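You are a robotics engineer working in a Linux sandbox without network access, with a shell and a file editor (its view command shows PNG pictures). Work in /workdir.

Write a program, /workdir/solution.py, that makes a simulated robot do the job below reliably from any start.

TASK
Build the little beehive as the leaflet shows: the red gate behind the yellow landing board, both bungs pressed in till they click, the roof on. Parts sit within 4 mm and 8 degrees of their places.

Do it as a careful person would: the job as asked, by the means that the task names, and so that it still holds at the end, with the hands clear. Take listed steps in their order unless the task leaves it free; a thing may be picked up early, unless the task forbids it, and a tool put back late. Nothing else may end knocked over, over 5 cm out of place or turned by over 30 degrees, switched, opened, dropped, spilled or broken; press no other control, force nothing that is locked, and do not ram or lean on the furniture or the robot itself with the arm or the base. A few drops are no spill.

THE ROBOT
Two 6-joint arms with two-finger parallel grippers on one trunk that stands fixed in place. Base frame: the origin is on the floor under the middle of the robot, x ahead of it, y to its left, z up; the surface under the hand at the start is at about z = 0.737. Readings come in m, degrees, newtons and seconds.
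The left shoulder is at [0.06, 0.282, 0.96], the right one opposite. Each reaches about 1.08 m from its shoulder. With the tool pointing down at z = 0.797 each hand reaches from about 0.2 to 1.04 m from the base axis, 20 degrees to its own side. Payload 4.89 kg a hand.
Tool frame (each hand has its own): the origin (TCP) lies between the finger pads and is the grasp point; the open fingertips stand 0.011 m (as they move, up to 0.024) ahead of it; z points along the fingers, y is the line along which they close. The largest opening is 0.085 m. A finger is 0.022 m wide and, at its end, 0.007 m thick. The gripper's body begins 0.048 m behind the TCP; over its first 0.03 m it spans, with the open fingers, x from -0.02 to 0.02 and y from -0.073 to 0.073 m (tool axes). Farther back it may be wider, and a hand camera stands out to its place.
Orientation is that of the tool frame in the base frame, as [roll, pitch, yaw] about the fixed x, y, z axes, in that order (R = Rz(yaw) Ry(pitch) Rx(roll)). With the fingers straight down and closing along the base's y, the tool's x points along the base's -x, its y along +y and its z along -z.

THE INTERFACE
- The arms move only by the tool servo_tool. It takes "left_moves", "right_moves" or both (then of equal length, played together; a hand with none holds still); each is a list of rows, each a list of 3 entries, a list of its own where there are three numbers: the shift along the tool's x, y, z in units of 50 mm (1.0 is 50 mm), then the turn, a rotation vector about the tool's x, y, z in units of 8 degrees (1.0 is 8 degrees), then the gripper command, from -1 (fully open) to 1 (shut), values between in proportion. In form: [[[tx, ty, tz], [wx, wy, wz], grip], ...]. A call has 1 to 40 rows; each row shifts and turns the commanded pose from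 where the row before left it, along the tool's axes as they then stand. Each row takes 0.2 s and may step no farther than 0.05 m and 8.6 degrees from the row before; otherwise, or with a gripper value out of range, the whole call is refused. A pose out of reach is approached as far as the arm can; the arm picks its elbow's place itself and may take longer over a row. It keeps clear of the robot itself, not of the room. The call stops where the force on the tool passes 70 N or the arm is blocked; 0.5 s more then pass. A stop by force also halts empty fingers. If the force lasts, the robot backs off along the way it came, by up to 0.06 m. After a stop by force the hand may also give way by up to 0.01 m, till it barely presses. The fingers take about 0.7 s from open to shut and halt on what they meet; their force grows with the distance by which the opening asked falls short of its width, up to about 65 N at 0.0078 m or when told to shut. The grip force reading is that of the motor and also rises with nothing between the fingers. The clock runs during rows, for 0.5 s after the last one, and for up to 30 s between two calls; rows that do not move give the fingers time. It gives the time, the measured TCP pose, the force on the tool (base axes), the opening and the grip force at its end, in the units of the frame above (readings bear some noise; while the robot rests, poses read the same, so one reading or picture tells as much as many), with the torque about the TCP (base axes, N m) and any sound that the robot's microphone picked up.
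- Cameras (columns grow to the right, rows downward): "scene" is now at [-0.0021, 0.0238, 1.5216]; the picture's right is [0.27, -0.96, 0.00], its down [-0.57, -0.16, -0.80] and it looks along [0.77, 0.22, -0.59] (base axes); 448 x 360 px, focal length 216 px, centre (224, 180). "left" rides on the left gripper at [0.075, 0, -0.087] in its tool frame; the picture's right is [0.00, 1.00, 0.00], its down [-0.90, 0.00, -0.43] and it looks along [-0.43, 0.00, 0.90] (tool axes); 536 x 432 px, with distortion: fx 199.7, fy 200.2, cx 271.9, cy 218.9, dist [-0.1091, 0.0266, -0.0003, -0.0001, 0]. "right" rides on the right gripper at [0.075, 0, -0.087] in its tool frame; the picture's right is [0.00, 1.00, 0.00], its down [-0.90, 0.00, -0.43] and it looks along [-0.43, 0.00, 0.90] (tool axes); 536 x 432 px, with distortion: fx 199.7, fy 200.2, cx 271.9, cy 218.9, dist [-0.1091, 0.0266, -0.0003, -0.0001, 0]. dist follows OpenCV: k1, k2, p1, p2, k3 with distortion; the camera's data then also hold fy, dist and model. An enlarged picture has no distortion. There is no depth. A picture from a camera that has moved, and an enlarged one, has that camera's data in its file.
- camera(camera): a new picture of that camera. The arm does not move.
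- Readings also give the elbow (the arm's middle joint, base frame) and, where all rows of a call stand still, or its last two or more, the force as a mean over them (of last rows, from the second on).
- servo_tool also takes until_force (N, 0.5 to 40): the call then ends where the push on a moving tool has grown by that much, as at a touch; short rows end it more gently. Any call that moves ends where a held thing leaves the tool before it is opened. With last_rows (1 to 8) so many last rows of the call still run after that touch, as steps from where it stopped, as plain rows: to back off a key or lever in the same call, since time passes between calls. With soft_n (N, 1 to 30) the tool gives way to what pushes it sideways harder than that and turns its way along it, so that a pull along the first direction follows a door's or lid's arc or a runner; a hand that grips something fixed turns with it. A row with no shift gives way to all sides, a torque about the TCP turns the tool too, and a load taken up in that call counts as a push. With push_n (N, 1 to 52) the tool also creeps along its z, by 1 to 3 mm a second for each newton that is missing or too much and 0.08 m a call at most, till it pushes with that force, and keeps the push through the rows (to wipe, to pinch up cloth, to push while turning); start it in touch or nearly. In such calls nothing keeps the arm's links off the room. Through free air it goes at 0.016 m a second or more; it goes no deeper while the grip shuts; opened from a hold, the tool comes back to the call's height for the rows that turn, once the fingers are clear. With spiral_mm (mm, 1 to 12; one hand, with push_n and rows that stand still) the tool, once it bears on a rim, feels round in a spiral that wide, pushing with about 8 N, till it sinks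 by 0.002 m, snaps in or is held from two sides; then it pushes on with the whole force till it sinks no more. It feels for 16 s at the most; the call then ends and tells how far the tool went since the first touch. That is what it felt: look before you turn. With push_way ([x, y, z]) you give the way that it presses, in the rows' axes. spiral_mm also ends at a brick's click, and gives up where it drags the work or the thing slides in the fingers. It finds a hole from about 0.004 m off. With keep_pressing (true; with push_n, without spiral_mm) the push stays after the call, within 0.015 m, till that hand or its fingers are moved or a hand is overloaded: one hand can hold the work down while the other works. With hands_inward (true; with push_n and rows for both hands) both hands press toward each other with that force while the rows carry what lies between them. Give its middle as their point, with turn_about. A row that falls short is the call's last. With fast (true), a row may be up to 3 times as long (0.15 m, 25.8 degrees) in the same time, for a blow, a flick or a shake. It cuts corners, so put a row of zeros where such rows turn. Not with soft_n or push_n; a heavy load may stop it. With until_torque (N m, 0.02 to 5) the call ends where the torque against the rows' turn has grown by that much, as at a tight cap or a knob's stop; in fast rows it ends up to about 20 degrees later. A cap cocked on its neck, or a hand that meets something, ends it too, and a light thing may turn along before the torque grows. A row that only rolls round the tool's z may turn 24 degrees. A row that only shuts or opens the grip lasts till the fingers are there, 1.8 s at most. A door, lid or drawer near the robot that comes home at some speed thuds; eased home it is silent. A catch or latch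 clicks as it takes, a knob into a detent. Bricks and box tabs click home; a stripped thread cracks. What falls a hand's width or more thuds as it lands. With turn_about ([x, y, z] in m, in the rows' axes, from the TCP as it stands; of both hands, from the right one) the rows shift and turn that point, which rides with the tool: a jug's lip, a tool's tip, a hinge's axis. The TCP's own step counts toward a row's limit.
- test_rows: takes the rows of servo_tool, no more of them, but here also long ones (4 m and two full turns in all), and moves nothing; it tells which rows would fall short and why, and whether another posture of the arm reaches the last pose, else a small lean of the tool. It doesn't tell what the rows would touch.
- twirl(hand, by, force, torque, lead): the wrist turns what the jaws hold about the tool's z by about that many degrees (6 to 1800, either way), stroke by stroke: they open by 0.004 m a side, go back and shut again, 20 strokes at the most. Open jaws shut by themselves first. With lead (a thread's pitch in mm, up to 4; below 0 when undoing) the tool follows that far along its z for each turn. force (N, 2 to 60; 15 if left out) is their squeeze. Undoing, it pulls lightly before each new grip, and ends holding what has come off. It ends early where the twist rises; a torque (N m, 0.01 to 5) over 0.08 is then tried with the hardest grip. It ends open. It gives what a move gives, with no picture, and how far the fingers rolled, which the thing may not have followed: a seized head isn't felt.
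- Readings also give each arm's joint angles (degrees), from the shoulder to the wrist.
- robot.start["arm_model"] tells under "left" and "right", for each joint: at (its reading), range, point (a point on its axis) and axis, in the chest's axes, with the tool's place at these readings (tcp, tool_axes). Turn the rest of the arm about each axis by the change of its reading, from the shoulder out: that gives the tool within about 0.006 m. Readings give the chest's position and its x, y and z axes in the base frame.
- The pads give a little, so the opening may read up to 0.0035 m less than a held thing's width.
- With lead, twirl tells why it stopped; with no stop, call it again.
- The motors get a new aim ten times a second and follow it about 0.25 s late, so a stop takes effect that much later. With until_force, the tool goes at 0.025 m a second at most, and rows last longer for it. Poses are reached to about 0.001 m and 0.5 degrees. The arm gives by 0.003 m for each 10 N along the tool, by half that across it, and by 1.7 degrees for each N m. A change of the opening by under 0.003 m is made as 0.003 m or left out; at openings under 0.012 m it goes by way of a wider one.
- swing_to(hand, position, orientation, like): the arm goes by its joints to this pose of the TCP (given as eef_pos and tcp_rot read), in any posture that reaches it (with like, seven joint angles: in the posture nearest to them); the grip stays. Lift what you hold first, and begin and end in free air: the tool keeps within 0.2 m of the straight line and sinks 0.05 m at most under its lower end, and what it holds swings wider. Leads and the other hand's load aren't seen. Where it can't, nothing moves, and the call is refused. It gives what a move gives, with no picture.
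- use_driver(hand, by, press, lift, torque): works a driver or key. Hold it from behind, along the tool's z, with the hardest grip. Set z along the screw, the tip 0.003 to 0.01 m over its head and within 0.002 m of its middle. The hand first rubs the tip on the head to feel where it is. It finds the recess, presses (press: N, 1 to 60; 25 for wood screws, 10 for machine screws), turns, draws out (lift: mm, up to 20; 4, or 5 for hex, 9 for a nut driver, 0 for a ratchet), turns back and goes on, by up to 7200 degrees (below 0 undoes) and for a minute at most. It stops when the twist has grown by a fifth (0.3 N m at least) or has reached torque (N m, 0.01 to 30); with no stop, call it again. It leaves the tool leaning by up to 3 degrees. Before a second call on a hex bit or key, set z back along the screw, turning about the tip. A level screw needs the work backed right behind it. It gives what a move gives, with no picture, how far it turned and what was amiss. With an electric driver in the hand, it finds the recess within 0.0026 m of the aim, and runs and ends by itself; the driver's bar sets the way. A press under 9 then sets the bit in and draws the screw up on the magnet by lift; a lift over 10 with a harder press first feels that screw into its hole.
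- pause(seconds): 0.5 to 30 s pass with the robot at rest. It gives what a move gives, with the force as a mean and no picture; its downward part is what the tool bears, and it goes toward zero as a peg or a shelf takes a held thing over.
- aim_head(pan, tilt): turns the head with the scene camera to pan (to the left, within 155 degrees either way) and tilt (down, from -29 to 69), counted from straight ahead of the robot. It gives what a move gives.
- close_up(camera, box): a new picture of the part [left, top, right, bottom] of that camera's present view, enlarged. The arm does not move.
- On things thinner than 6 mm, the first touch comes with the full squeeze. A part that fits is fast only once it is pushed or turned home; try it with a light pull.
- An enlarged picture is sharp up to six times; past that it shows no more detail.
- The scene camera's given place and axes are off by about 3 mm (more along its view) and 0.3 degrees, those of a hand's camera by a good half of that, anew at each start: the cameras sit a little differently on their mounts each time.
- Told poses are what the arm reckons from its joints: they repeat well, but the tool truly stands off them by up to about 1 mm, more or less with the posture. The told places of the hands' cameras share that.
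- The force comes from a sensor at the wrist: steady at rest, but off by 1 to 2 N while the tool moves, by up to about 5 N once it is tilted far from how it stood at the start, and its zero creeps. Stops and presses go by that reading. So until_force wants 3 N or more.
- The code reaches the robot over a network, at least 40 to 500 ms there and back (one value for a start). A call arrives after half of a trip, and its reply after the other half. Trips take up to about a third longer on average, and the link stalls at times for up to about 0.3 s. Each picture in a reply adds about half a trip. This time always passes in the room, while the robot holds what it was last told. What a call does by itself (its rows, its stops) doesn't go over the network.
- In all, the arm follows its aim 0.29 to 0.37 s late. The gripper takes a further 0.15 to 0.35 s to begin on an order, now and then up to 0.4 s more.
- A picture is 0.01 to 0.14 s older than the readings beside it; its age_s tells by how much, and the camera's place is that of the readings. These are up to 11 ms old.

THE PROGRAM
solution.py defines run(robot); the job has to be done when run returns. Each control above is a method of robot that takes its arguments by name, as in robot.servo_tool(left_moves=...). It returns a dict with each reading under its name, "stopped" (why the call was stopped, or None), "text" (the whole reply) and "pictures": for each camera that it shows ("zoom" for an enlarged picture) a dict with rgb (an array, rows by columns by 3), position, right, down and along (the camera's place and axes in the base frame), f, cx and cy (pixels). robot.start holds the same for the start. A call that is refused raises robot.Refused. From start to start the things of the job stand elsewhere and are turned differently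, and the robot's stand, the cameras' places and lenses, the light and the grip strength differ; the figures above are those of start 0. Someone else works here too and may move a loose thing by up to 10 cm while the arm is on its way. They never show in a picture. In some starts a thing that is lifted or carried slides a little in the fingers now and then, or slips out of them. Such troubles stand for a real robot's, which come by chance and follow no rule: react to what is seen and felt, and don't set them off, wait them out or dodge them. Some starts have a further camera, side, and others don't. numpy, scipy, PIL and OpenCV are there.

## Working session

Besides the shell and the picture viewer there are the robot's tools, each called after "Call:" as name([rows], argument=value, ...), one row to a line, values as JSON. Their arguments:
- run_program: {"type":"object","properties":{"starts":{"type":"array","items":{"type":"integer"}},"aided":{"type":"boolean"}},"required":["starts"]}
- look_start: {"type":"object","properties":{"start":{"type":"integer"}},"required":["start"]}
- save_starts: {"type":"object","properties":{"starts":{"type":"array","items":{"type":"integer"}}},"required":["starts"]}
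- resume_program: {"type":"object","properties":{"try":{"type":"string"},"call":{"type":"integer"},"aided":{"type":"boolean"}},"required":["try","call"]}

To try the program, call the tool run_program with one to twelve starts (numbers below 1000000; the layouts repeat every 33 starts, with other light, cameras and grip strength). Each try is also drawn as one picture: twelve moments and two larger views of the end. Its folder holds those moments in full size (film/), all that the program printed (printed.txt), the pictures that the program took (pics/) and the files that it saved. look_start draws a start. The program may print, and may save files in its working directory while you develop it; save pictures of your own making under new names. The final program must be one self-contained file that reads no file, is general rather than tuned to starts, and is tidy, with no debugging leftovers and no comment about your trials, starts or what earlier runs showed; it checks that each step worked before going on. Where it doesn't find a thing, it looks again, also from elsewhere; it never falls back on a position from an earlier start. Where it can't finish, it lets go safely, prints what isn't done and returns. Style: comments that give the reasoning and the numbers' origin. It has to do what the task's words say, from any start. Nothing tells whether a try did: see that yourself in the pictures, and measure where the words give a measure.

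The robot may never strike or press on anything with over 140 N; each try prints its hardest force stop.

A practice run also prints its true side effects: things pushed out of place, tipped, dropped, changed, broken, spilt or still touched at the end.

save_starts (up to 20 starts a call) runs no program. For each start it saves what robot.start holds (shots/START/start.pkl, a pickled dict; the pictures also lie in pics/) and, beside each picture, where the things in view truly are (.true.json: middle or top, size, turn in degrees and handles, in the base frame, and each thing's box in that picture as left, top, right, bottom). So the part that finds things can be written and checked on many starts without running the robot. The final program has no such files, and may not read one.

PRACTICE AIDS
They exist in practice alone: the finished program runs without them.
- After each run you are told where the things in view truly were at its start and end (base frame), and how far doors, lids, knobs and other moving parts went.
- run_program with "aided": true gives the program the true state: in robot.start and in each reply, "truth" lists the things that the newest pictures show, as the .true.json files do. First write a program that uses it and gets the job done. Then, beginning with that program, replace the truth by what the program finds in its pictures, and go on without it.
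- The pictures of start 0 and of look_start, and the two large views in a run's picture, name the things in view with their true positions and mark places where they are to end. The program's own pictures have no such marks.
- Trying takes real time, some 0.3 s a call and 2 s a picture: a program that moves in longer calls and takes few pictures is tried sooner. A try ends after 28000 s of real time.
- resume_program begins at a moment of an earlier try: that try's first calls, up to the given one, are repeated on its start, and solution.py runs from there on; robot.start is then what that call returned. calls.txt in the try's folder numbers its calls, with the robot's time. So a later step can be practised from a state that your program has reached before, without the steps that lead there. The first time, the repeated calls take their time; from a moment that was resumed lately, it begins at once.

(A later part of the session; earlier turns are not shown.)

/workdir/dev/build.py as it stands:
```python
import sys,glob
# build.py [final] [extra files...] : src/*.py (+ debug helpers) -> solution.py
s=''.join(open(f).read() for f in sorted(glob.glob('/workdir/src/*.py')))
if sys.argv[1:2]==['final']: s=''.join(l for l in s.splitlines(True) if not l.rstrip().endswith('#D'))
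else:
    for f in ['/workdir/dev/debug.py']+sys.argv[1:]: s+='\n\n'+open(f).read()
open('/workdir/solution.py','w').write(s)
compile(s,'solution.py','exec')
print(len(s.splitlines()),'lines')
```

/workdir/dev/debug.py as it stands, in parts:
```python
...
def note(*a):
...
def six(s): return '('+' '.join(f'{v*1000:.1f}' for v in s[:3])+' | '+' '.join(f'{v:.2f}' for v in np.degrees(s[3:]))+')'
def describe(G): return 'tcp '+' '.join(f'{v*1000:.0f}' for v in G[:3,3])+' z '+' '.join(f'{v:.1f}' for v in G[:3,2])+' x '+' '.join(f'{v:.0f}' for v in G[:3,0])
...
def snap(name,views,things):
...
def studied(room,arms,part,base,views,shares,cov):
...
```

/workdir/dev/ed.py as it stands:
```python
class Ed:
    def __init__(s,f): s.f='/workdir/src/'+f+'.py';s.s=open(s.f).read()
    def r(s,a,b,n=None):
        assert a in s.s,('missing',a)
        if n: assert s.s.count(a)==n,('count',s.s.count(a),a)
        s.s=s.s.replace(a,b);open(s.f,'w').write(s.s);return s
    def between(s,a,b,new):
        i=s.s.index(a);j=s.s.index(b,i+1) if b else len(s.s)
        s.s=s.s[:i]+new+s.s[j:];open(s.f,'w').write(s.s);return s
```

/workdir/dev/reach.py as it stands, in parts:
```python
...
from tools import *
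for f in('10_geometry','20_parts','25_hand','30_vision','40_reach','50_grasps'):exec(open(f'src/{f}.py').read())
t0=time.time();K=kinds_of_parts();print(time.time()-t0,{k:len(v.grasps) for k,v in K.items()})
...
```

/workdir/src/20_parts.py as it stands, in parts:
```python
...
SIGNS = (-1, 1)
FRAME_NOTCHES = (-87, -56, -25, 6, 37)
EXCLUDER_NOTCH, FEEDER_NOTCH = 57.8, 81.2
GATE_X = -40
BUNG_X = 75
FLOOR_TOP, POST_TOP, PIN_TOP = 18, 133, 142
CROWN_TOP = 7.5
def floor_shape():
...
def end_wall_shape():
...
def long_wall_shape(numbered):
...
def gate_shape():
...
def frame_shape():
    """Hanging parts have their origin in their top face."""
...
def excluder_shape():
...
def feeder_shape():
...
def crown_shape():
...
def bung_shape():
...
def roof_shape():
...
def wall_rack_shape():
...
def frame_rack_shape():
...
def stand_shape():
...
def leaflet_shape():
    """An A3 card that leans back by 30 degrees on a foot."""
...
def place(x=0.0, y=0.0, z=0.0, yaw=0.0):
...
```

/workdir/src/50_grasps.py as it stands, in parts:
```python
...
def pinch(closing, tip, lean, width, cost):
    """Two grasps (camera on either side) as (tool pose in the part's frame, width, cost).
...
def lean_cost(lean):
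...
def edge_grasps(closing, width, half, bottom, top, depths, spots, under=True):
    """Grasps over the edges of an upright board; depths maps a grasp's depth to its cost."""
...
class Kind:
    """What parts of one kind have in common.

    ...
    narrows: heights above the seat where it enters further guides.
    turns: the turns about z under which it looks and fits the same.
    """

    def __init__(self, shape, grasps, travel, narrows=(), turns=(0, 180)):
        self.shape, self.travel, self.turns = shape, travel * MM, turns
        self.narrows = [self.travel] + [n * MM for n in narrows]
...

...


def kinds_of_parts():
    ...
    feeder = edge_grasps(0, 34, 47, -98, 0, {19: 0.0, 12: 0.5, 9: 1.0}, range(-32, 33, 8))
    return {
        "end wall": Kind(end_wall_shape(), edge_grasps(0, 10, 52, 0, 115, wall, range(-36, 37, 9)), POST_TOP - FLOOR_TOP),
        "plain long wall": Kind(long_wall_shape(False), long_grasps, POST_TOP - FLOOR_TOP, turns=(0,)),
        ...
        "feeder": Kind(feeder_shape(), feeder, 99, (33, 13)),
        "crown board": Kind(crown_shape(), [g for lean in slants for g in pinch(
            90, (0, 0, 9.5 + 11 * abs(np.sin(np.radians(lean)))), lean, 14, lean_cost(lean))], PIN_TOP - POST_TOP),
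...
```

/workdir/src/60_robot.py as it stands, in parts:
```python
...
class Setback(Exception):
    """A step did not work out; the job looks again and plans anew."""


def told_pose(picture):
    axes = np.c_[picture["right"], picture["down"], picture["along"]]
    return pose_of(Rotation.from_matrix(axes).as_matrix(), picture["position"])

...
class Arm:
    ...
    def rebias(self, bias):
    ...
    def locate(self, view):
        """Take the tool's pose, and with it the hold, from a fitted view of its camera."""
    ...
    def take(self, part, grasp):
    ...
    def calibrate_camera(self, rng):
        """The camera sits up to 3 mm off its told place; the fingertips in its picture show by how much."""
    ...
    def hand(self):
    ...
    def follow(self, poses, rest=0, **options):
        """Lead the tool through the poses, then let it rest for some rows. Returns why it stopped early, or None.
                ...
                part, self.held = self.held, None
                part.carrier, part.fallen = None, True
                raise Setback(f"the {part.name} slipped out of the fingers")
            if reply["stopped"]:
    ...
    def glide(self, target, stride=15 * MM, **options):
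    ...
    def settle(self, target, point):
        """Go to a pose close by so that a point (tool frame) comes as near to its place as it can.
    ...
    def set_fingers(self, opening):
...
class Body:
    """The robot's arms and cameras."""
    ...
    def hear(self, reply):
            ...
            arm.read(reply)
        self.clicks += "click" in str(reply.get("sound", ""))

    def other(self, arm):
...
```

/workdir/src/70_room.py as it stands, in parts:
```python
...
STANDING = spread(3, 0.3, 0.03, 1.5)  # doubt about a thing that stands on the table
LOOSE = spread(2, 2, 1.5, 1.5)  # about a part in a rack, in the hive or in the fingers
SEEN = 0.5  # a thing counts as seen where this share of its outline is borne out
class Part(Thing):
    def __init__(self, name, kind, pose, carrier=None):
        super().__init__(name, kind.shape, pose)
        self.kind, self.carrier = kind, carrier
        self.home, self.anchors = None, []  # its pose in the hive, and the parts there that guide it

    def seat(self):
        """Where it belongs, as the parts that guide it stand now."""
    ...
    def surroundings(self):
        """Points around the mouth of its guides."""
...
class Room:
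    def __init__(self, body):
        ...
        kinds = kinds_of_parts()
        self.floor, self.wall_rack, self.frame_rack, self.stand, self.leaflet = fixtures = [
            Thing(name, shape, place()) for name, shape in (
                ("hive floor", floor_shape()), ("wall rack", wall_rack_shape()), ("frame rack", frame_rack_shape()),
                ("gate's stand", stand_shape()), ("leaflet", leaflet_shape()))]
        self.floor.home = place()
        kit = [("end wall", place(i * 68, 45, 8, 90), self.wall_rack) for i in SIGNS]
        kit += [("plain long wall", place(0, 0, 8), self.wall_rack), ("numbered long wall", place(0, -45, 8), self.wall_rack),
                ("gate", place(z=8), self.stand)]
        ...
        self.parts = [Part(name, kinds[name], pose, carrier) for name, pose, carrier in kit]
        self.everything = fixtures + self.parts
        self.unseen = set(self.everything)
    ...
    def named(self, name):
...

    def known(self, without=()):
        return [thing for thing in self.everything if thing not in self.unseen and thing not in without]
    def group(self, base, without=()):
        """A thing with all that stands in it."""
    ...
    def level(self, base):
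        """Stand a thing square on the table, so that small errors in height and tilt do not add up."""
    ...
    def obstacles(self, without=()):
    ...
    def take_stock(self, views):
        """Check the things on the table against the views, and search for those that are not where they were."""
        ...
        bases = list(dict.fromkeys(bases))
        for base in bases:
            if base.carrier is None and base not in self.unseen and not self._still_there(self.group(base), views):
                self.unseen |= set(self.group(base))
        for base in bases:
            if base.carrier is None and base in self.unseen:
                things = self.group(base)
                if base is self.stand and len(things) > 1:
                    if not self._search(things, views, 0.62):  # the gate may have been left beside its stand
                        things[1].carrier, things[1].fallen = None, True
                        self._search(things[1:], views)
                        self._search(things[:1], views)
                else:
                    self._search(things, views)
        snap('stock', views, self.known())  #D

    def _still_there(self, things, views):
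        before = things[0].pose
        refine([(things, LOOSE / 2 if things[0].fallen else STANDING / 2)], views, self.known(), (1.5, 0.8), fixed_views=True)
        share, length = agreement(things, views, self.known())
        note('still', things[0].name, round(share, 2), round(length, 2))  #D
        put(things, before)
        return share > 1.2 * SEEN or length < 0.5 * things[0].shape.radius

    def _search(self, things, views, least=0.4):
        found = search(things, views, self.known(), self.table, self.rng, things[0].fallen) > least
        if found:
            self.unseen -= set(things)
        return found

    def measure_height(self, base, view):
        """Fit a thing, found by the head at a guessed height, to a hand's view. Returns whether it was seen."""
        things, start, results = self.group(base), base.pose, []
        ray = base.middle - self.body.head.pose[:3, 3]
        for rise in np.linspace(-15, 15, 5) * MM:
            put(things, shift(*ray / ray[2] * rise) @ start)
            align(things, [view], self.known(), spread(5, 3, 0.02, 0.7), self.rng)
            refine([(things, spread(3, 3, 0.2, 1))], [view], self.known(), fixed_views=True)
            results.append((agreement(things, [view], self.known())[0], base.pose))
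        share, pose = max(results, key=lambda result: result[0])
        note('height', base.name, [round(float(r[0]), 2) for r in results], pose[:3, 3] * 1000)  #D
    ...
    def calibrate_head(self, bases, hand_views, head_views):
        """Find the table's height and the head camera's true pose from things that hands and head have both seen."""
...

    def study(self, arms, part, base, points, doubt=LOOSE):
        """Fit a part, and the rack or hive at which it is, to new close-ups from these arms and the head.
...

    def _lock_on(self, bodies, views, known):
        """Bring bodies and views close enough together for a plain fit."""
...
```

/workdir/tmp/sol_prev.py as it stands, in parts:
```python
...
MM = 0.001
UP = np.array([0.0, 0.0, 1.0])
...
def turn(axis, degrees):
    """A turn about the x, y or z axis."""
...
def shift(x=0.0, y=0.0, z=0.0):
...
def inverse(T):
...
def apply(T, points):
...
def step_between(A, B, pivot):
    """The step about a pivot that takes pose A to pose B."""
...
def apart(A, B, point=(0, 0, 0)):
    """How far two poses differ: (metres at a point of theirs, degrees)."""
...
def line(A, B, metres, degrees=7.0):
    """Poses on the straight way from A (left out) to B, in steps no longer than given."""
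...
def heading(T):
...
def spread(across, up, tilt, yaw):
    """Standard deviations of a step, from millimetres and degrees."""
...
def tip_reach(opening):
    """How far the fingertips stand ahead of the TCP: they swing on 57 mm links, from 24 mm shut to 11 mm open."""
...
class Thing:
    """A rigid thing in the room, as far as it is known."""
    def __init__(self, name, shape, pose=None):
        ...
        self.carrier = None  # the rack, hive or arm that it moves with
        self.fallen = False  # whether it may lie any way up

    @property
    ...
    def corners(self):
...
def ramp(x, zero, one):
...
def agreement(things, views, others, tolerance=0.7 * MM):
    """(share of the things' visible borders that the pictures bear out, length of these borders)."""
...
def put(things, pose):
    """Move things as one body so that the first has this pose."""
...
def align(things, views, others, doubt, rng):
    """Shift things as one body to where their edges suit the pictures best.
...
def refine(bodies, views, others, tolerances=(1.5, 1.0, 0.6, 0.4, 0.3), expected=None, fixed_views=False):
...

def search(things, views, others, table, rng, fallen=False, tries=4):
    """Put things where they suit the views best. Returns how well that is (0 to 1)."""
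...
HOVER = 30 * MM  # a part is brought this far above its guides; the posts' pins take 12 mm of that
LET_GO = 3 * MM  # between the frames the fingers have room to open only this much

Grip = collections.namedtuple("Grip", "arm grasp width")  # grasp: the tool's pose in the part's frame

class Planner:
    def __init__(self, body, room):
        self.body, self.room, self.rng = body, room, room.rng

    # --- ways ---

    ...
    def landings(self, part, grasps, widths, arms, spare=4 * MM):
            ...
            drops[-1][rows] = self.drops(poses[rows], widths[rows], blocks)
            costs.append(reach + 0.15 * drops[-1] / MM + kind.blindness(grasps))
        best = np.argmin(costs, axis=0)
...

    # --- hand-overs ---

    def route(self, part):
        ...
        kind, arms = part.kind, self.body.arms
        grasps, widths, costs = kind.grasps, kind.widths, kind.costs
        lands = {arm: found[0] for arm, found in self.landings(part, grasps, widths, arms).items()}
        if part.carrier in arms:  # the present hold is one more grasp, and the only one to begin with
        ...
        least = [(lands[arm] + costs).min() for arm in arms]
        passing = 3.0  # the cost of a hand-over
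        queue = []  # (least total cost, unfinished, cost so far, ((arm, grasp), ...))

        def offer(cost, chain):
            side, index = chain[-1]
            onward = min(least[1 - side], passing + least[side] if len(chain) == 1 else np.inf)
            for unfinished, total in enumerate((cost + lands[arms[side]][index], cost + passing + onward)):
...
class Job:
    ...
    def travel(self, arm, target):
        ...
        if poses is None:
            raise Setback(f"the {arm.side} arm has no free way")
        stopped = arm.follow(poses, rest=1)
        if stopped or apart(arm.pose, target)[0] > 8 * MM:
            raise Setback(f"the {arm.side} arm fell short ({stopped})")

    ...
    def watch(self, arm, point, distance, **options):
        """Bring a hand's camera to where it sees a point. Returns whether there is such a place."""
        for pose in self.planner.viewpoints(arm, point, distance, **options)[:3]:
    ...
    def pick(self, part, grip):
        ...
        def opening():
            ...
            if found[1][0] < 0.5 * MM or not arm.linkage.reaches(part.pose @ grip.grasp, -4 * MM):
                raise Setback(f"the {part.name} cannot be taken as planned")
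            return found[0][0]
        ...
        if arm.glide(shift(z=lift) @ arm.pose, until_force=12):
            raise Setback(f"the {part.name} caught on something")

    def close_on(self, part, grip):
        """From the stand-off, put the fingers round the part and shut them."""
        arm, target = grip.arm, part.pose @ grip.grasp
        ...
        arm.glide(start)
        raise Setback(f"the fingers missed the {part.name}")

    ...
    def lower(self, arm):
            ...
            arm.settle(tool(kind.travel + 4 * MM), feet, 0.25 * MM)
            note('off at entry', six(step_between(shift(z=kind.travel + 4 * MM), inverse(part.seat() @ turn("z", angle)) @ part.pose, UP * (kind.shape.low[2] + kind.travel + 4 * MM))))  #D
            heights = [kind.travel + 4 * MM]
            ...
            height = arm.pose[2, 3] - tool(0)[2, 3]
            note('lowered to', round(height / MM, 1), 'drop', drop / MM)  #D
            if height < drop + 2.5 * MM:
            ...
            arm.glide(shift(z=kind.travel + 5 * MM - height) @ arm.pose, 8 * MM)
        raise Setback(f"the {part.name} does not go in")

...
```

```bash
cd /workdir && cat > /tmp/e.py <<'E'
import sys;sys.path.insert(0,'/workdir/dev')
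from ed import Ed
e=Ed('30_vision')
e.r("        self.fallen = False  # whether it may lie any way up\n","")

e=Ed('35_search')
e.between('def search(things',None,'''def best_of(things, poses, views, others, doubt, rng):
    """Fit things from each of some first guesses. Returns the best as (how well it suits, from 0 to 1, pose)."""
    results = []
    for pose in poses:
        put(things, pose)
        align(things, views, others, doubt, rng)
        refine([(things, doubt)], views, others, (2.0, 1.2, 0.8), fixed_views=True)
        share, length = agreement(things, views, others)
        in_sight = ramp(length, 0, 1.5 * things[0].shape.radius)
        results.append((share * in_sight * colour_share(things, views, others), things[0].pose))
    note('search', things[0].name, [round(float(r[0]), 2) for r in results])  #D
    return max(results, key=lambda result: result[0])


def search(things, views, others, table, rng, fallen=False):
    """Where things are on the table, as (how well that suits the views, pose)."""
    doubt = spread(3, 2, 4, 4) if fallen else spread(3, 0.05, 0.02, 2)
    return best_of(things, guesses(things, views, others, table, rng, fallen)[:4], views, others, doubt, rng)


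def search_in_hand(part, tool, views, others, rng):
    """The like for a part that has slid or swung between the pads of a tool."""
    looks = Looks([part], rng)
    slides = np.arange(-24, 25, 3) * MM
    poses = np.array([tool @ shift(x, 0, z) for x in slides for z in slides])[:, None] @ np.array(
        [turn("y", angle) @ inverse(tool) @ part.pose for angle in range(-60, 61, 3)])
    poses = poses.reshape(-1, 4, 4)
    scores = sum(looks.scores(poses[:, :3, :3], poses[:, :3] @ np.r_[looks.middle, 1], Evidence(view, others), 2.5 * MM)
                 for view in views)
    return best_of([part], poses[np.argsort(-scores)[[0, 3, 10, 30]]], views, others, spread(2, 2, 2, 2), rng)
''')

e=Ed('50_grasps')
e.r('''    turns: the turns about z under which it looks and fits the same.
''','''    turns: the turns about z under which it looks and fits the same.
    passable: whether two hands have room on it at once.
''')
e.r("narrows=(), turns=(0, 180)):\n        self.shape, self.travel, self.turns = shape, travel * MM, turns","narrows=(), turns=(0, 180), passable=True):\n        self.shape, self.travel, self.turns, self.passable = shape, travel * MM, turns, passable")
e.between("    return {\n        \"end wall\"",None,'''    posts = [g for closing in range(0, 360, 90) for side in SIGNS for lean in slants for g in pinch(
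        closing, (61, side * 114, 108) if closing % 180 else (114, side * 61, 108), lean, 28, lean_cost(lean))]

    def by_handle(height, width, leans, weight, closings=(90,)):
        return [g for closing in closings for lean in leans for g in pinch(
            closing, (0, 0, height + 11 * abs(np.sin(np.radians(lean)))), lean, width, weight * lean_cost(lean))]

    return {
        "hive floor": Kind(floor_shape(), posts, 0),
        "end wall": Kind(end_wall_shape(), edge_grasps(0, 10, 52, 0, 115, wall, range(-36, 37, 9)), POST_TOP - FLOOR_TOP),
        "plain long wall": Kind(long_wall_shape(False), long_grasps, POST_TOP - FLOOR_TOP, turns=(0,)),
        "numbered long wall": Kind(long_wall_shape(True), long_grasps, POST_TOP - FLOOR_TOP, turns=(0,)),
        "gate": Kind(gate_shape(), knob + lying, 60, turns=(0,)),
        "frame": Kind(frame_shape(), edge_grasps(0, 16, 54.5, -98, 0, bar, bar_spots, under=False), 99, (13,)),
        "excluder": Kind(excluder_shape(), edge_grasps(0, 6, 54, -110, 0, bar, bar_spots, under=False), 111, (13,)),
        "feeder": Kind(feeder_shape(), feeder, 99, (33, 13)),
        "crown board": Kind(crown_shape(), by_handle(9.5, 14, slants, 1), PIN_TOP - POST_TOP, passable=False),
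        "bung": Kind(bung_shape(), by_handle(9, 32, (-30, -15, 0, 15, 30), 3, range(0, 180, 15)), 7,
                     turns=tuple(range(0, 360, 30)), passable=False),
        "roof": Kind(roof_shape(), by_handle(68.5, 16, slants, 2), 26, passable=False),
    }


HANGING = FLOOR_TOP + 113.6  # a 12 mm bar in a notch whose bottom is 101.6 mm up the wall
ROOF_SEAT = 124

# The leaflet's steps: (part, its pose in the hive, the parts that guide it there)
STEPS = ([("end wall", place(i * 114, 0, FLOOR_TOP), ["hive floor"]) for i in SIGNS]
         + [("plain long wall", place(0, 61, FLOOR_TOP), ["hive floor"]),
            ("numbered long wall", place(0, -61, FLOOR_TOP), ["hive floor"]),
            ("gate", place(GATE_X, -68.5, FLOOR_TOP), ["numbered long wall"])]
         + [(name, place(x, 0, HANGING), ["plain long wall", "numbered long wall"])
            for name, x in zip(["frame"] * 5 + ["excluder", "feeder"], [*FRAME_NOTCHES, EXCLUDER_NOTCH, FEEDER_NOTCH])]
         + [("crown board", place(z=POST_TOP), ["hive floor"])]
         + [("bung", place(i * BUNG_X, 0, POST_TOP + CROWN_TOP - 7), ["crown board"]) for i in SIGNS]
         + [("roof", place(z=ROOF_SEAT), ["hive floor"])])
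''')

e=Ed('60_robot')
e.r('''    """A step did not work out; the job looks again and plans anew."""
''','''    """A step did not work out; the job looks again and plans anew."""

    def __init__(self, why, lost=None):
        super().__init__(why)
        self.lost = lost  # a thing whose place is no longer known
''')
e.r('''                part.carrier, part.fallen = None, True
                raise Setback(f"the {part.name} slipped out of the fingers")''','''                raise Setback(f"the {part.name} slipped out of the fingers", part)''')
e.r('''self.clicks += "click" in str(reply.get("sound", ""))''','''self.clicks += "click" in reply["text"]''')

e=Ed('70_room')
e.r('''        self.kind, self.carrier = kind, carrier
''','''        self.kind, self.carrier = kind, carrier
        self.store, self.stored = carrier, pose  # the rack that it comes in, and its pose there
''')
e.between("        self.floor, self.wall_rack,","        kit = [(\"end wall\"",'''        self.wall_rack, self.frame_rack, self.stand, self.leaflet = fixtures = [
            Thing(name, shape, place()) for name, shape in (
                ("wall rack", wall_rack_shape()), ("frame rack", frame_rack_shape()),
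                ("gate's stand", stand_shape()), ("leaflet", leaflet_shape()))]
        self.floor = Part("hive floor", kinds["hive floor"], place())
        self.floor.home = place()
''')
e.r("self.everything = fixtures + self.parts","self.everything = [self.floor, *fixtures, *self.parts]")
e.r('''    def known(self''','''    def assign(self, name, home, guides):
        """The next part of this name, told where it belongs."""
        part = next(part for part in self.named(name) if part.home is None)
        part.home, part.anchors = home, [thing for thing in self.everything if thing.name in guides]
        return part

    def misfit(self, part):
        """How a part's middle is off its place in the hive: (metres sideways, metres up, degrees)."""
        home, middle = self.floor.pose @ part.home, part.shape.middle
        off = part.middle - apply(home, middle)
        if part.name == "bung":  # it is round
            angle = np.degrees(np.arccos(min(part.pose[:3, 2] @ home[:3, 2], 1)))
        else:
            angle = min(apart(home @ turn("z", a), part.pose)[1] for a in part.kind.turns)
        return np.hypot(*off[:2]), off[2], angle

    def lose(self, thing):
        thing.carrier = None
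        self.unseen |= set(self.group(thing))

    def known(self''')
e.between("        for base in bases:\n            if base.carrier is None and base not in self.unseen","    def measure_height",'''        for base in bases:
            if base.carrier is None and base not in self.unseen and not self._still_there(self.group(base), views):
                self.lose(base)
        for base in bases:
            if base.carrier is None and base in self.unseen:
                things = self.group(base)
                if base is self.stand and len(things) > 1 and not self._find(things, views, 0.62):
                    self.lose(things.pop())  # the gate may have been left beside its stand
                    self._find(self.named("gate"), views)
                if base in self.unseen:
                    self._find(things, views)
        snap('stock', views, self.known())  #D

    def _still_there(self, things, views):
        before = things[0].pose
        doubt = LOOSE if things[0] in self.parts else STANDING
        refine([(things, doubt / 2)], views, self.known(), (1.5, 0.8), fixed_views=True)
        share, length = agreement(things, views, self.known())
        if share < 0.7: note('still', things[0].name, round(share, 2), round(length, 2))  #D
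        put(things, before)
        return share > 1.2 * SEEN or length < 0.5 * things[0].shape.radius

    def _find(self, things, views, least=0.4):
        """Search for things that stand together. A single part may also lie, or be in its rack or the hive."""
        first, known = things[0], self.known()
        options = [(*search(things, views, known, self.table, self.rng), None)]
        if first in self.parts and options[0][0] < 0.7:
            options.append((*search(things, views, known, self.table, self.rng, fallen=True), None))
            options += [(*best_of(things, [carrier.pose @ pose], views, known, LOOSE / 2, self.rng), carrier)
                        for carrier, pose in ((first.store, first.stored), (self.floor, first.home))
                        if carrier in known and pose is not None]
        quality, pose, carrier = max(options, key=lambda option: option[0])
        if quality > least:
            put(things, pose)
            first.carrier = carrier
            self.unseen -= set(things)
        return quality > least

''')
e.between("    def study(self","    def _lock_on",'''    def study(self, arms, part, base, points):
        """Fit a part, and the rack or hive at which it is, to new close-ups from these arms and the head.

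        The arms learn from this where they truly stand. Raises Setback if either is not seen.
        """
        for arm in arms:
            arm.rebias(np.zeros(6))
        views = [arm.camera.look(points) for arm in arms] + [self.body.head.look(points)]
        known = self.known()
        if base:
            self.level(base)
        for t in known: t.before = t.pose  #D
        bodies = [(self.group(part), LOOSE)] + ([(self.group(base, [part]), STANDING)] if base else [])
        expected = part.pose
        self._lock_on(bodies, views, known)
        if part.carrier in arms and agreement([part], views, known)[0] < 0.72:
            share, fitted, part.pose = agreement([part], views, known)[0], part.pose, expected
            part.pose = search_in_hand(part, part.carrier.pose, views, self.known([part]), self.rng)[1]
            if agreement([part], views, known)[0] < share:
                part.pose = fitted
        guides = [anchor for anchor in part.anchors if base and anchor.carrier is base]
        if guides:  # walls and crown board have some play of their own
            bodies[1] = self.group(base, [part, *guides]), STANDING
            bodies += [([guide], spread(0.5, 0.2, 0.2, 0.2)) for guide in guides]
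        refine(bodies, views, known, (0.8, 0.5, 0.35, 0.3))
        studied(self, arms, part, base, views, [agreement(things, views, known)[0] for things, _ in bodies[:2]], refine(bodies, views, known, (0.3,)))  #D
        for things, _ in bodies[1::-1]:
            if agreement(things, views, known)[0] < SEEN:
                if part.carrier in arms:
                    part.pose = expected
                raise Setback(f"the {things[0].name} is not where it was", None if things[0].carrier in arms else things[0])
        for arm, view in zip(arms, views):
            arm.locate(view)

''')

e=Ed('80_planner')
e.r('''LET_GO = 3 * MM  # between the frames the fingers have room to open only this much
''','''LET_GO = 3 * MM  # between the frames the fingers have room to open only this much
PASSING = 3.0  # the cost of a hand-over; a grasp that leans by 45 degrees costs 1
''')
e.r('''        self.body, self.room, self.rng = body, room, room.rng
''','''        self.body, self.room, self.rng = body, room, room.rng
        self.setbacks = 0  # at the present step: the more there were, the more freely other grasps are tried
''')
e.r("grasps, widths, costs = kind.grasps, kind.widths, kind.costs\n","grasps, widths = kind.grasps, kind.widths\n        costs = kind.costs + self.rng.uniform(0, 0.5 * max(self.setbacks - 1, 0), len(grasps))\n")
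e.r("        passing = 3.0  # the cost of a hand-over\n","").r("passing + ","PASSING + ")
e.r('''    # --- hand-overs ---
''','''    def pressing(self, part, near):
        """The arm and tool pose with which shut fingertips stand most nearly upright on the middle of a part's top."""
        top = apply(part.pose, UP * part.shape.high[2])
        blocks = blocks_of(self.room.obstacles([part]))
        for lean, arm in itertools.product(range(0, 61, 10), (near, self.body.other(near))):
            # Leaning pads touch with a corner, 8 mm from their middle.
            poses = np.array([shift(*top) @ turn("z", yaw) @ turn("y", 180 - side * lean)
                              @ shift(-side * np.sign(lean) * 8 * MM, 0, -tip_reach(0))
                              for yaw in range(0, 360, 15) for side in SIGNS])
            poses = poses[arm.linkage.reaches(poses, 15 * MM) & arm.linkage.reaches(shift(z=STAND_OFF) @ poses, 5 * MM)]
            poses = poses[arm.linkage.gaps(poses, 0, blocks) > -MM] if len(poses) else poses
            if len(poses):
                return arm, min(poses, key=lambda pose: apart(arm.pose, pose)[1])
        raise Setback(f"no arm can press on the {part.name}")

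    def resting_places(self, arm):
        """Tool poses that set the held part upright in its rack, or on a free spot of the table close by."""
        part, room = arm.held, self.room
        spots = room.table.scatter(1500, self.rng) - UP * part.shape.low[2]
        spots = sorted(spots[room.table.margins(spots) > part.shape.radius], key=lambda p: np.linalg.norm(p - part.middle))
        poses = np.array([shift(*spot) @ turn("z", heading(part.pose)) for spot in spots])
        poses = poses[shape_gaps(part.shape, poses, blocks_of(room.known([part]))) > 20 * MM]
        if part.store in room.known():
            poses = np.concatenate([[part.store.pose @ part.stored @ turn("z", a) for a in part.kind.turns], poses])
        poses = poses @ inverse(arm.hold)
        poses = poses[arm.linkage.reaches(poses, 5 * MM)]
        return poses[arm.linkage.gaps(poses, arm.width, blocks_of(room.obstacles([part]))) > 0] if len(poses) else poses

    # --- the hive's place ---

    def _seatings(self):
        """All ways to put in every part: (tool poses in the hive's frame, low and high; each arm's costs; first rows)."""
        built, stops, costs = [Thing("floor", self.room.floor.shape, place())], [], []
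        for name, home, _ in STEPS:
            part = self.room.named(name)[0]
            kind = part.kind
            own = kind.costs + self.drops(home @ kind.grasps, kind.widths, blocks_of(built)) * DROP_COST
            rows = np.isfinite(own)
            poses = np.concatenate([home @ turn("z", angle) @ kind.grasps[rows] for angle in kind.turns])
            takes = [arm.linkage.reaches(part.pose @ kind.grasps[rows]) for arm in self.body.arms]
            stops.append([poses, shift(z=kind.travel + HOVER) @ poses])
            costs.append(np.tile(own[rows] - own.min() + np.where(takes, 0, 1.0 if kind.passable else np.inf), len(kind.turns)))
            built.append(Thing(name, kind.shape, home))
        return np.concatenate(stops, 1), np.hstack(costs), np.cumsum([0] + [c.shape[1] for c in costs[:-1]])

    def hive_move(self):
        """How to slide the bare floor to where the arms can fill it, as (grip, its new pose); None to leave it."""
        room, floor = self.room, self.room.floor
        stops, costs, firsts = self._seatings()

        def strain(pose, spare):
            """How much more than its best grasp the worst step costs."""
            fits = [arm.linkage.reaches(pose @ stops, spare).all(0) for arm in self.body.arms]
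            return np.minimum.reduceat(np.where(fits, costs, np.inf).min(0), firsts).max()

        best, least = None, strain(floor.pose, 6 * MM)
        moves = np.array(list(itertools.product(range(-150, 31, 10), range(-120, 121, 20), range(-54, 55, 9))))
        far, angle = np.hypot(moves[:, 0], moves[:, 1]), np.abs(moves[:, 2])
        # It is moved only where that is needed, and by under 5 cm and 30 degrees where that will do.
        prices = 1.5 + far / 100 + angle / 90 + 1.5 * ((far > 45) | (angle > 27))
        around = blocks_of(room.known([floor]))
        least_gap = min(shape_gaps(floor.shape, floor.pose[None], around)[0] - 2 * MM, 15 * MM)
        takes = self.pickups(floor)
        for price, (x, y, yaw) in sorted(zip(prices, moves.tolist())):
            if price >= least:
                break
            pose = place(x, y) @ floor.pose @ turn("z", yaw)
            way = line(floor.pose, pose, 10 * MM, 4)
            gaps = shape_gaps(floor.shape, way, around)
            if gaps.min() > least_gap:
                total = price + ramp(gaps[-1], 50 * MM, 10 * MM) + strain(pose, 14 * MM)
                grip = self._towing_grip(way, takes) if total < least else None
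                if grip:
                    best, least = (grip, pose), total
                    note('hive move', x, y, yaw, round(total, 2), round(price, 2), gaps[-1], grip.arm.side, describe(grip.grasp))  #D
        return best

    def _towing_grip(self, way, takes):
        kind, blocks = self.room.floor.kind, blocks_of(self.room.obstacles([self.room.floor]))
        options = [(cost, Grip(arm, grasp, width)) for arm in takes
                   for cost, grasp, width in zip(takes[arm] + kind.costs, kind.grasps, kind.widths) if np.isfinite(cost)]
        for _, grip in sorted(options, key=lambda option: option[0]):
            poses = np.concatenate([way @ grip.grasp, [way[-1] @ grip.grasp @ shift(z=-STAND_OFF)]])
            linkage = grip.arm.linkage
            if linkage.reaches(poses, 10 * MM).all() and linkage.gaps(poses, grip.width + 20 * MM, blocks).min() > 10 * MM:
                return grip
        return None

    # --- hand-overs ---
''')
e.r("0.15 * drops[-1] / MM","DROP_COST * drops[-1]")
e.r("PASSING = 3.0  # the cost of a hand-over; a grasp that leans by 45 degrees costs 1\n","PASSING = 3.0  # the cost of a hand-over; a grasp that leans by 45 degrees costs 1\nDROP_COST = 0.15 / MM  # the cost of letting a part slide the last of the way by itself\n")
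E
python3 /tmp/e.py && cat > src/90_job.py <<'E'


# ----------------------------------------------------------------------------
# The job
# ----------------------------------------------------------------------------

ATTEMPTS = 8  # at each step


class Job:
    def __init__(self, robot):
        self.body = Body(robot)
        self.room = Room(self.body)
        self.planner = Planner(self.body, self.room)
        self.done = 0  # steps of the leaflet

    def build(self):
        self.get_ready()
        self.persist(self.survey)
        for step in STEPS:
            note('=====', self.done, step[0])  #D
            self.persist(self.put_in, self.room.assign(*step))
            self.done += 1

    def persist(self, action, *arguments):
        """Do something; after a setback, look at the table anew and try again."""
        for attempt in range(ATTEMPTS):
            self.planner.setbacks = attempt
            try:
                if attempt:
                    self.look_round()
                return action(*arguments)
            except Setback as why:
                print("Setback:", why)
                note('SETBACK', why)  #D
                if why.lost:
                    self.room.lose(why.lost)
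        raise Setback(f"{ATTEMPTS} attempts failed")

    def withdraw(self):
        """Set down whatever is still held, and take the hands away."""
        for arm in sorted(self.body.arms, key=lambda arm: arm.held is not None):
            try:
                if arm.held:
                    self.put_down(arm)
                self.park(arm)
            except Setback as why:
                print("Setback:", why)

    # --- moving about ---

    def travel(self, arm, target):
        poses = self.planner.way(arm, target)
        if poses is None:  # hemmed in: feel the way up first
            arm.glide(shift(z=40 * MM) @ arm.pose @ shift(z=-20 * MM), until_force=8)
            poses = self.planner.way(arm, target)
        if poses is None:
            raise Setback(f"the {arm.side} arm has no free way")
        stopped = arm.follow(poses, rest=1)
        if stopped or apart(arm.pose, target)[0] > 8 * MM:
            raise Setback(f"the {arm.side} arm fell short ({stopped})")

    def park(self, arm):
        if apart(arm.pose, arm.parking)[0] > 20 * MM:
            self.travel(arm, arm.parking)

    def watch(self, arm, point, distance, **options):
        """Bring a hand's camera to where it sees a point. Returns whether there is such a place."""
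        for pose in self.planner.viewpoints(arm, point, distance, **options)[:3]:
            if self.planner.way(arm, pose) is not None:
                self.travel(arm, pose)
                return True
        return False

    def free_arms(self, point):
        """The arms that hold nothing, the one whose hand is nearest to a point first."""
        return sorted((arm for arm in self.body.arms if not arm.held), key=lambda arm: np.linalg.norm(arm.pose[:3, 3] - point))

    # --- finding the things ---

    def get_ready(self):
        for arm in self.body.arms:
            arm.asked = 60 * MM  # at this opening the camera sees the pads best
            arm.follow(line(arm.pose, arm.parking, 40 * MM), rest=3)
            arm.calibrate_camera(self.room.rng)
        overview = self.room.overview()
        self.room.table = Table(overview, 0.74)  # the height told for the top, good to a centimetre or so
        self.room.take_stock([overview])

    def survey(self):
        """Find the table's true height and the head camera's true pose, and with them where everything is."""
        room = self.room
        left, right = self.body.arms
        marks = [(left, room.named("crown board")[0]), (left, room.floor), (right, room.wall_rack)]
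        sightings = []
        for arm, base, far in [(arm, base, self.body.head.look(base.corners)) for arm, base in marks if base in room.known()]:
            self.park(self.body.other(arm))
            if self.watch(arm, base.middle, 0.3):
                near = arm.camera.look(base.corners)
                if room.measure_height(base, near):
                    sightings.append((base, near, far))
        if len(sightings) < max(3 - self.planner.setbacks, 1):
            raise Setback("the hands do not see the kit where the head saw it")
        room.calibrate_head(*map(list, zip(*sightings)))
        for arm in self.body.arms:
            self.park(arm)
        room.unseen = set(room.everything)
        overview = room.overview()
        room.table = Table(overview, room.table.height)
        room.take_stock([overview])

    def look_round(self):
        """Take stock with the head; for what that does not find, look down on the table with a hand's camera."""
        room = self.room
        for arm in self.body.arms:
            if not arm.held:
                self.park(arm)
        overview = room.overview()
        room.take_stock([overview])
        for x, y in itertools.product((0.85, 0.6), (0.15, 0.5, -0.15)):  # six views cover what the arms reach
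            if room.unseen.isdisjoint([room.floor, *room.parts]):
                break
            point = np.array([x, y, room.table.height])
            arm = min(self.free_arms(point), key=lambda arm: abs(arm.linkage.base[1] - y))
            if self.watch(arm, point, 0.38, slopes=(85, 70, 55)):
                room.take_stock([arm.camera.look(point + 0.25 * np.array([(1, 1, 0), (1, -1, 0), (-1, 1, 0), (-1, -1, 0)]), 2)])
                self.park(arm)

    def inspect(self, part):
        """Study a part in the hive with the nearest hand."""
        for arm in self.free_arms(part.middle):
            if np.linalg.norm(arm.pose[:3, 3] - part.middle) < 0.2 or self.watch(arm, part.middle, 0.25):
                self.room.study([arm], part, self.room.floor, np.vstack([part.corners, part.surroundings()]))
                note('seated', six(step_between(part.home, inverse(self.room.floor.pose) @ part.pose, apply(part.home, part.shape.middle))))  #D
                return self.room.misfit(part)
        raise Setback(f"no hand gets a look at the {part.name}")

    # --- one part ---

    def put_in(self, part):
        room, arms = self.room, self.body.arms
        for thing in (room.floor, part):
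            if thing in room.unseen:
                raise Setback(f"the {thing.name} has not been found")
        if part.carrier is room.floor and self.secure(part):
            return
        if room.group(room.floor) == [room.floor] and part.carrier not in arms:
            self.place_hive()
        while part.carrier not in arms or self.planner.landing(part.carrier) is None:
            grips = self.planner.route(part)
            if grips is None:
                if part.carrier in arms:
                    self.put_down(part.carrier)
                raise Setback(f"no arm can bring the {part.name} to its place")
            if part.carrier in arms:
                self.hand_over(part, *grips[:2])
            else:
                self.pick(part, grips[0])
        self.lower(part.carrier)
        if not self.secure(part):
            raise Setback(f"the {part.name} does not sit right")

    def place_hive(self):
        """Slide the floor nearer by one of its posts, if the arms could not fill it where it stands."""
        move = self.planner.hive_move()
        if move:
            (grip, target), floor = move, self.room.floor
            opening = self.grasp(floor, grip)
            hold = inverse(grip.arm.pose) @ floor.pose
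            stopped = grip.arm.follow(line(floor.pose, target, 5 * MM, 2) @ inverse(hold), rest=1, until_force=25)
            floor.pose = grip.arm.pose @ hold
            grip.arm.set_fingers(opening)
            grip.arm.glide(grip.arm.pose @ shift(z=-STAND_OFF))
            self.room.study([grip.arm], floor, None, floor.corners)
            if stopped or apart(floor.pose, target)[0] > 6 * MM or apart(floor.pose, target)[1] > 4:
                raise Setback("the hive floor did not follow")

    def grasp(self, part, grip):
        """Look at a part from just over a grasp, and shut the fingers on it. Returns the opening that fits round it."""
        arm, room = grip.arm, self.room

        def opening():
            found = self.planner.openings(part, grip.grasp[None], np.array([grip.width]), room.obstacles([part]))
            if found[1][0] < 0.5 * MM or not arm.linkage.reaches(part.pose @ grip.grasp, -4 * MM):
                raise Setback(f"the {part.name} cannot be taken as planned")
            return found[0][0]

        self.park(self.body.other(arm))
        arm.asked = opening()
        self.travel(arm, part.pose @ grip.grasp @ shift(z=-STAND_OFF))
        room.study([arm], part, part.carrier, part.corners)
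        if abs(opening() - arm.asked) > 2.9 * MM:
            arm.set_fingers(opening())
        opened = arm.asked
        self.close_on(part, grip)
        return opened

    def close_on(self, part, grip):
        """From the stand-off, put the fingers round the part and shut them."""
        arm, target = grip.arm, part.pose @ grip.grasp
        start, opening = target @ shift(z=-STAND_OFF), arm.asked
        near = target @ shift(z=-32 * MM)  # no grasp is as deep as this
        arm.glide(near, until_force=6)
        arm.settle(near, (0, 0, 50 * MM))
        arm.glide(arm.pose @ shift(z=32 * MM), until_force=5)
        if apart(arm.pose, target)[0] < 3 * MM:
            arm.set_fingers(0)
            if -3.5 * MM < arm.opening - grip.width < 2 * MM:
                return
            arm.set_fingers(opening)
        arm.glide(start)
        raise Setback(f"the fingers missed the {part.name}")

    def pick(self, part, grip):
        arm = grip.arm
        self.grasp(part, grip)
        lift, carrier, start = self.planner.lift_for(part), part.carrier, arm.pose
        arm.take(part, grip.grasp)
        if arm.glide(shift(z=lift) @ start, until_force=12) and arm.glide(shift(z=lift) @ start, until_force=12):
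            arm.glide(start, until_force=12)
            self.let_go(arm, carrier, part.pose)
            raise Setback(f"the {part.name} caught on something")

    def hand_over(self, part, giving, taking):
        giver, taker = giving.arm, taking.arm
        self.travel(giver, self.planner.meeting(part, giving, taking) @ giving.grasp)
        taker.asked = self.planner.taking_opening(taking.width)
        self.travel(taker, part.pose @ taking.grasp @ shift(z=-STAND_OFF))
        self.room.study([taker, giver], part, None, part.corners)
        self.close_on(part, taking)
        giver.held = None
        taker.take(part, taking.grasp)
        giver.set_fingers(self.planner.taking_opening(giving.width))
        giver.glide(giver.pose @ shift(z=-STAND_OFF))
        self.park(giver)

    def lower(self, arm):
        """Bring the held part over its seat, line it up by eye, let it down its guides, and let go."""
        part, kind, eyes = arm.held, arm.held.kind, [arm]
        angle, drop = self.planner.landing(arm)
        entry = kind.travel + 5 * MM

        def tool(height):
            return shift(z=height) @ part.seat() @ turn("z", angle) @ inverse(arm.hold)

        def height():
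            return arm.pose[2, 3] - tool(0)[2, 3]

        def look():
            self.room.study(eyes, part, self.room.floor, np.vstack([part.corners, part.surroundings()]))

        self.travel(arm, tool(kind.travel + HOVER))
        look()
        arm.follow([*line(arm.pose, tool(kind.travel + 18 * MM), 10 * MM), tool(entry)], rest=1, until_force=5)
        for _ in range(4):
            look()
            arm.settle(tool(entry), apply(arm.hold, UP * kind.shape.low[2]))
            note('off at entry', six(step_between(shift(z=entry), inverse(part.seat() @ turn("z", angle)) @ part.pose, UP * (kind.shape.low[2] + entry))))  #D
            for force in (5, 10, 15):  # once inside its guides, a part that rubs may be pushed harder
                heights = [height()]
                while heights[-1] > drop:  # 7 mm a second where it may meet an edge: the stop then comes within 8 N
                    careful = any(-3 * MM < heights[-1] - narrow < 7 * MM for narrow in (*kind.narrows, 0))
                    heights.append(max(drop, heights[-1] - (1.4 if careful else 5) * MM))
                arm.follow([shift(z=h - heights[0]) @ arm.pose for h in heights[1:]], until_force=force)
                if not kind.passable: arm.glide(shift(z=-12 * MM) @ arm.pose, 1.0 * MM, until_force=7)  #D
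                note('lowered to', round(height() / MM, 1), 'drop', drop / MM)  #D
                if height() < drop + 2.5 * MM or (part.name == "bung" and height() < 7.5 * MM):
                    self.let_go(arm, self.room.floor, part.seat())
                    return
                if height() > kind.travel - 2.5 * MM:
                    break
            arm.glide(shift(z=entry - height()) @ arm.pose, 8 * MM)
        arm.glide(shift(z=HOVER) @ arm.pose)
        raise Setback(f"the {part.name} does not go in")

    def let_go(self, arm, carrier, pose):
        part, arm.held = arm.held, None
        part.carrier, part.pose = carrier, pose
        arm.set_fingers(arm.width + LET_GO)
        arm.glide(shift(z=45 * MM) @ arm.pose, 8 * MM)

    def put_down(self, arm):
        part = arm.held
        for target in self.planner.resting_places(arm)[:6]:
            over = shift(z=part.shape.high[2] - part.shape.low[2] + 10 * MM) @ target
            if arm.linkage.reaches(over) and self.planner.way(arm, over) is not None:
                self.travel(arm, over)
                break
        arm.glide(shift(z=self.room.table.height - part.corners[:, 2].min() - 3 * MM) @ arm.pose, 3 * MM, until_force=5)
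        self.let_go(arm, None, part.pose)

    def secure(self, part):
        """Look at a part that has been put in, and press it home if need be. Returns whether it sits right."""
        aside, proud, angle = self.inspect(part)
        if part.name == "bung" and aside < 3 * MM:
            clicked = self.press(part, (15, 30, 42, 52))  # push fits take up to 45 N
            aside, proud, angle = self.inspect(part)
            return aside < 3 * MM and proud < (2 if clicked else 0.7) * MM
        if proud > 2 * MM and aside < 3 * MM and angle < 8:
            self.press(part, (10,))
            aside, proud, angle = self.inspect(part)
        return aside < 3 * MM and proud < 2.5 * MM and angle < 5  # inside the 4 mm and 8 degrees asked for

    def press(self, part, forces):
        """Press on a part with shut fingertips, harder and harder till it clicks. Returns whether it did."""
        arm, target = self.planner.pressing(part, self.free_arms(part.middle)[0])
        self.park(self.body.other(arm))
        arm.asked, clicks = 0, self.body.clicks
        self.travel(arm, shift(z=20 * MM) @ target)
        arm.set_fingers(0)
        arm.glide(shift(z=-3 * MM) @ target, 2 * MM, until_force=4)
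        for force in forces:
            arm.follow([], rest=8, push_n=force, push_way=(-UP @ arm.told[:3, :3]).tolist())
            if self.body.clicks > clicks:
                break
        arm.glide(shift(z=STAND_OFF) @ target)
        return self.body.clicks > clicks


def run(robot):
    job = Job(robot)
    try:
        job.build()
    except (Setback, robot.Refused) as why:
        print(f"Stopped: {why}. Not done:", ", ".join(step[0] for step in STEPS[job.done:]))
    else:
        print("The hive is built.")
    job.withdraw()
E
python3 dev/build.py
```

```text
2351 lines
```

Call:
run_program(starts=[16])

```text
start 16: the program ran to its end; ended at 722 s after 378 calls; force stops 0; side effects: none; picture: runs/012_start16/film.png
truly, at the start (base frame, m): hive floor middle [0.71, 0.097, 0.804], turned -89.0 degrees; end wall middle [0.634, -0.132, 0.798], turned -97.0 degrees; end wall middle [0.618, -0.268, 0.798], turned -97.0 degrees; plain long wall middle [0.581, -0.195, 0.798], turned -97.0 degrees; numbered long wall middle [0.532, -0.189, 0.798], turned -97.0 degrees; entrance gate middle [0.559, 0.061, 0.786], turned -86.0 degrees; wax frame middle [0.888, 0.044, 0.81], turned -85.0 degrees; wax frame middle [0.891, 0.01, 0.81], turned -85.0 degrees; wax frame middle [0.894, -0.023, 0.81], turned -85.0 degrees; wax frame middle [0.897, -0.057, 0.81], turned -85.0 degrees; wax frame middle [0.9, -0.091, 0.81], turned -85.0 degrees; queen excluder middle [0.902, -0.123, 0.804], turned -85.0 degrees; syrup feeder middle [0.906, -0.163, 0.81], turned -85.0 degrees; crown board middle [0.6, 0.442, 0.745], turned -89.0 degrees; hive roof middle [0.789, 0.466, 0.774], turned -87.0 degrees; cork bung middle [0.624, 0.274, 0.743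], turned -68.0 degrees
truly, at the end (base frame, m): hive floor middle [0.71, 0.097, 0.804], turned -89.0 degrees; end wall middle [0.723, 0.211, 0.808], turned -179.0 degrees; end wall middle [0.728, -0.016, 0.808], turned -179.0 degrees; plain long wall middle [0.786, 0.1, 0.808], turned -89.0 degrees; numbered long wall middle [0.66, 0.097, 0.808], turned -89.0 degrees; entrance gate middle [0.646, 0.137, 0.796], turned -89.0 degrees; wax frame middle [0.722, 0.185, 0.816], turned -89.0 degrees; wax frame middle [0.723, 0.155, 0.816], turned -89.0 degrees; wax frame middle [0.724, 0.124, 0.816], turned -89.0 degrees; wax frame middle [0.725, 0.092, 0.816], turned -89.0 degrees; wax frame middle [0.726, 0.062, 0.816], turned -89.0 degrees; syrup feeder middle [0.726, 0.017, 0.816], turned -89.0 degrees; crown board middle [0.725, 0.097, 0.878], turned 91.0 degrees; hive roof middle [0.726, 0.098, 0.898], turned 91.0 degrees; cork bung middle [0.726, 0.022, 0.877], turned 23.0 degrees; cork bung middle [0.723, 0.172, 0.877], turned -12.0 degrees
The hive is built.
```

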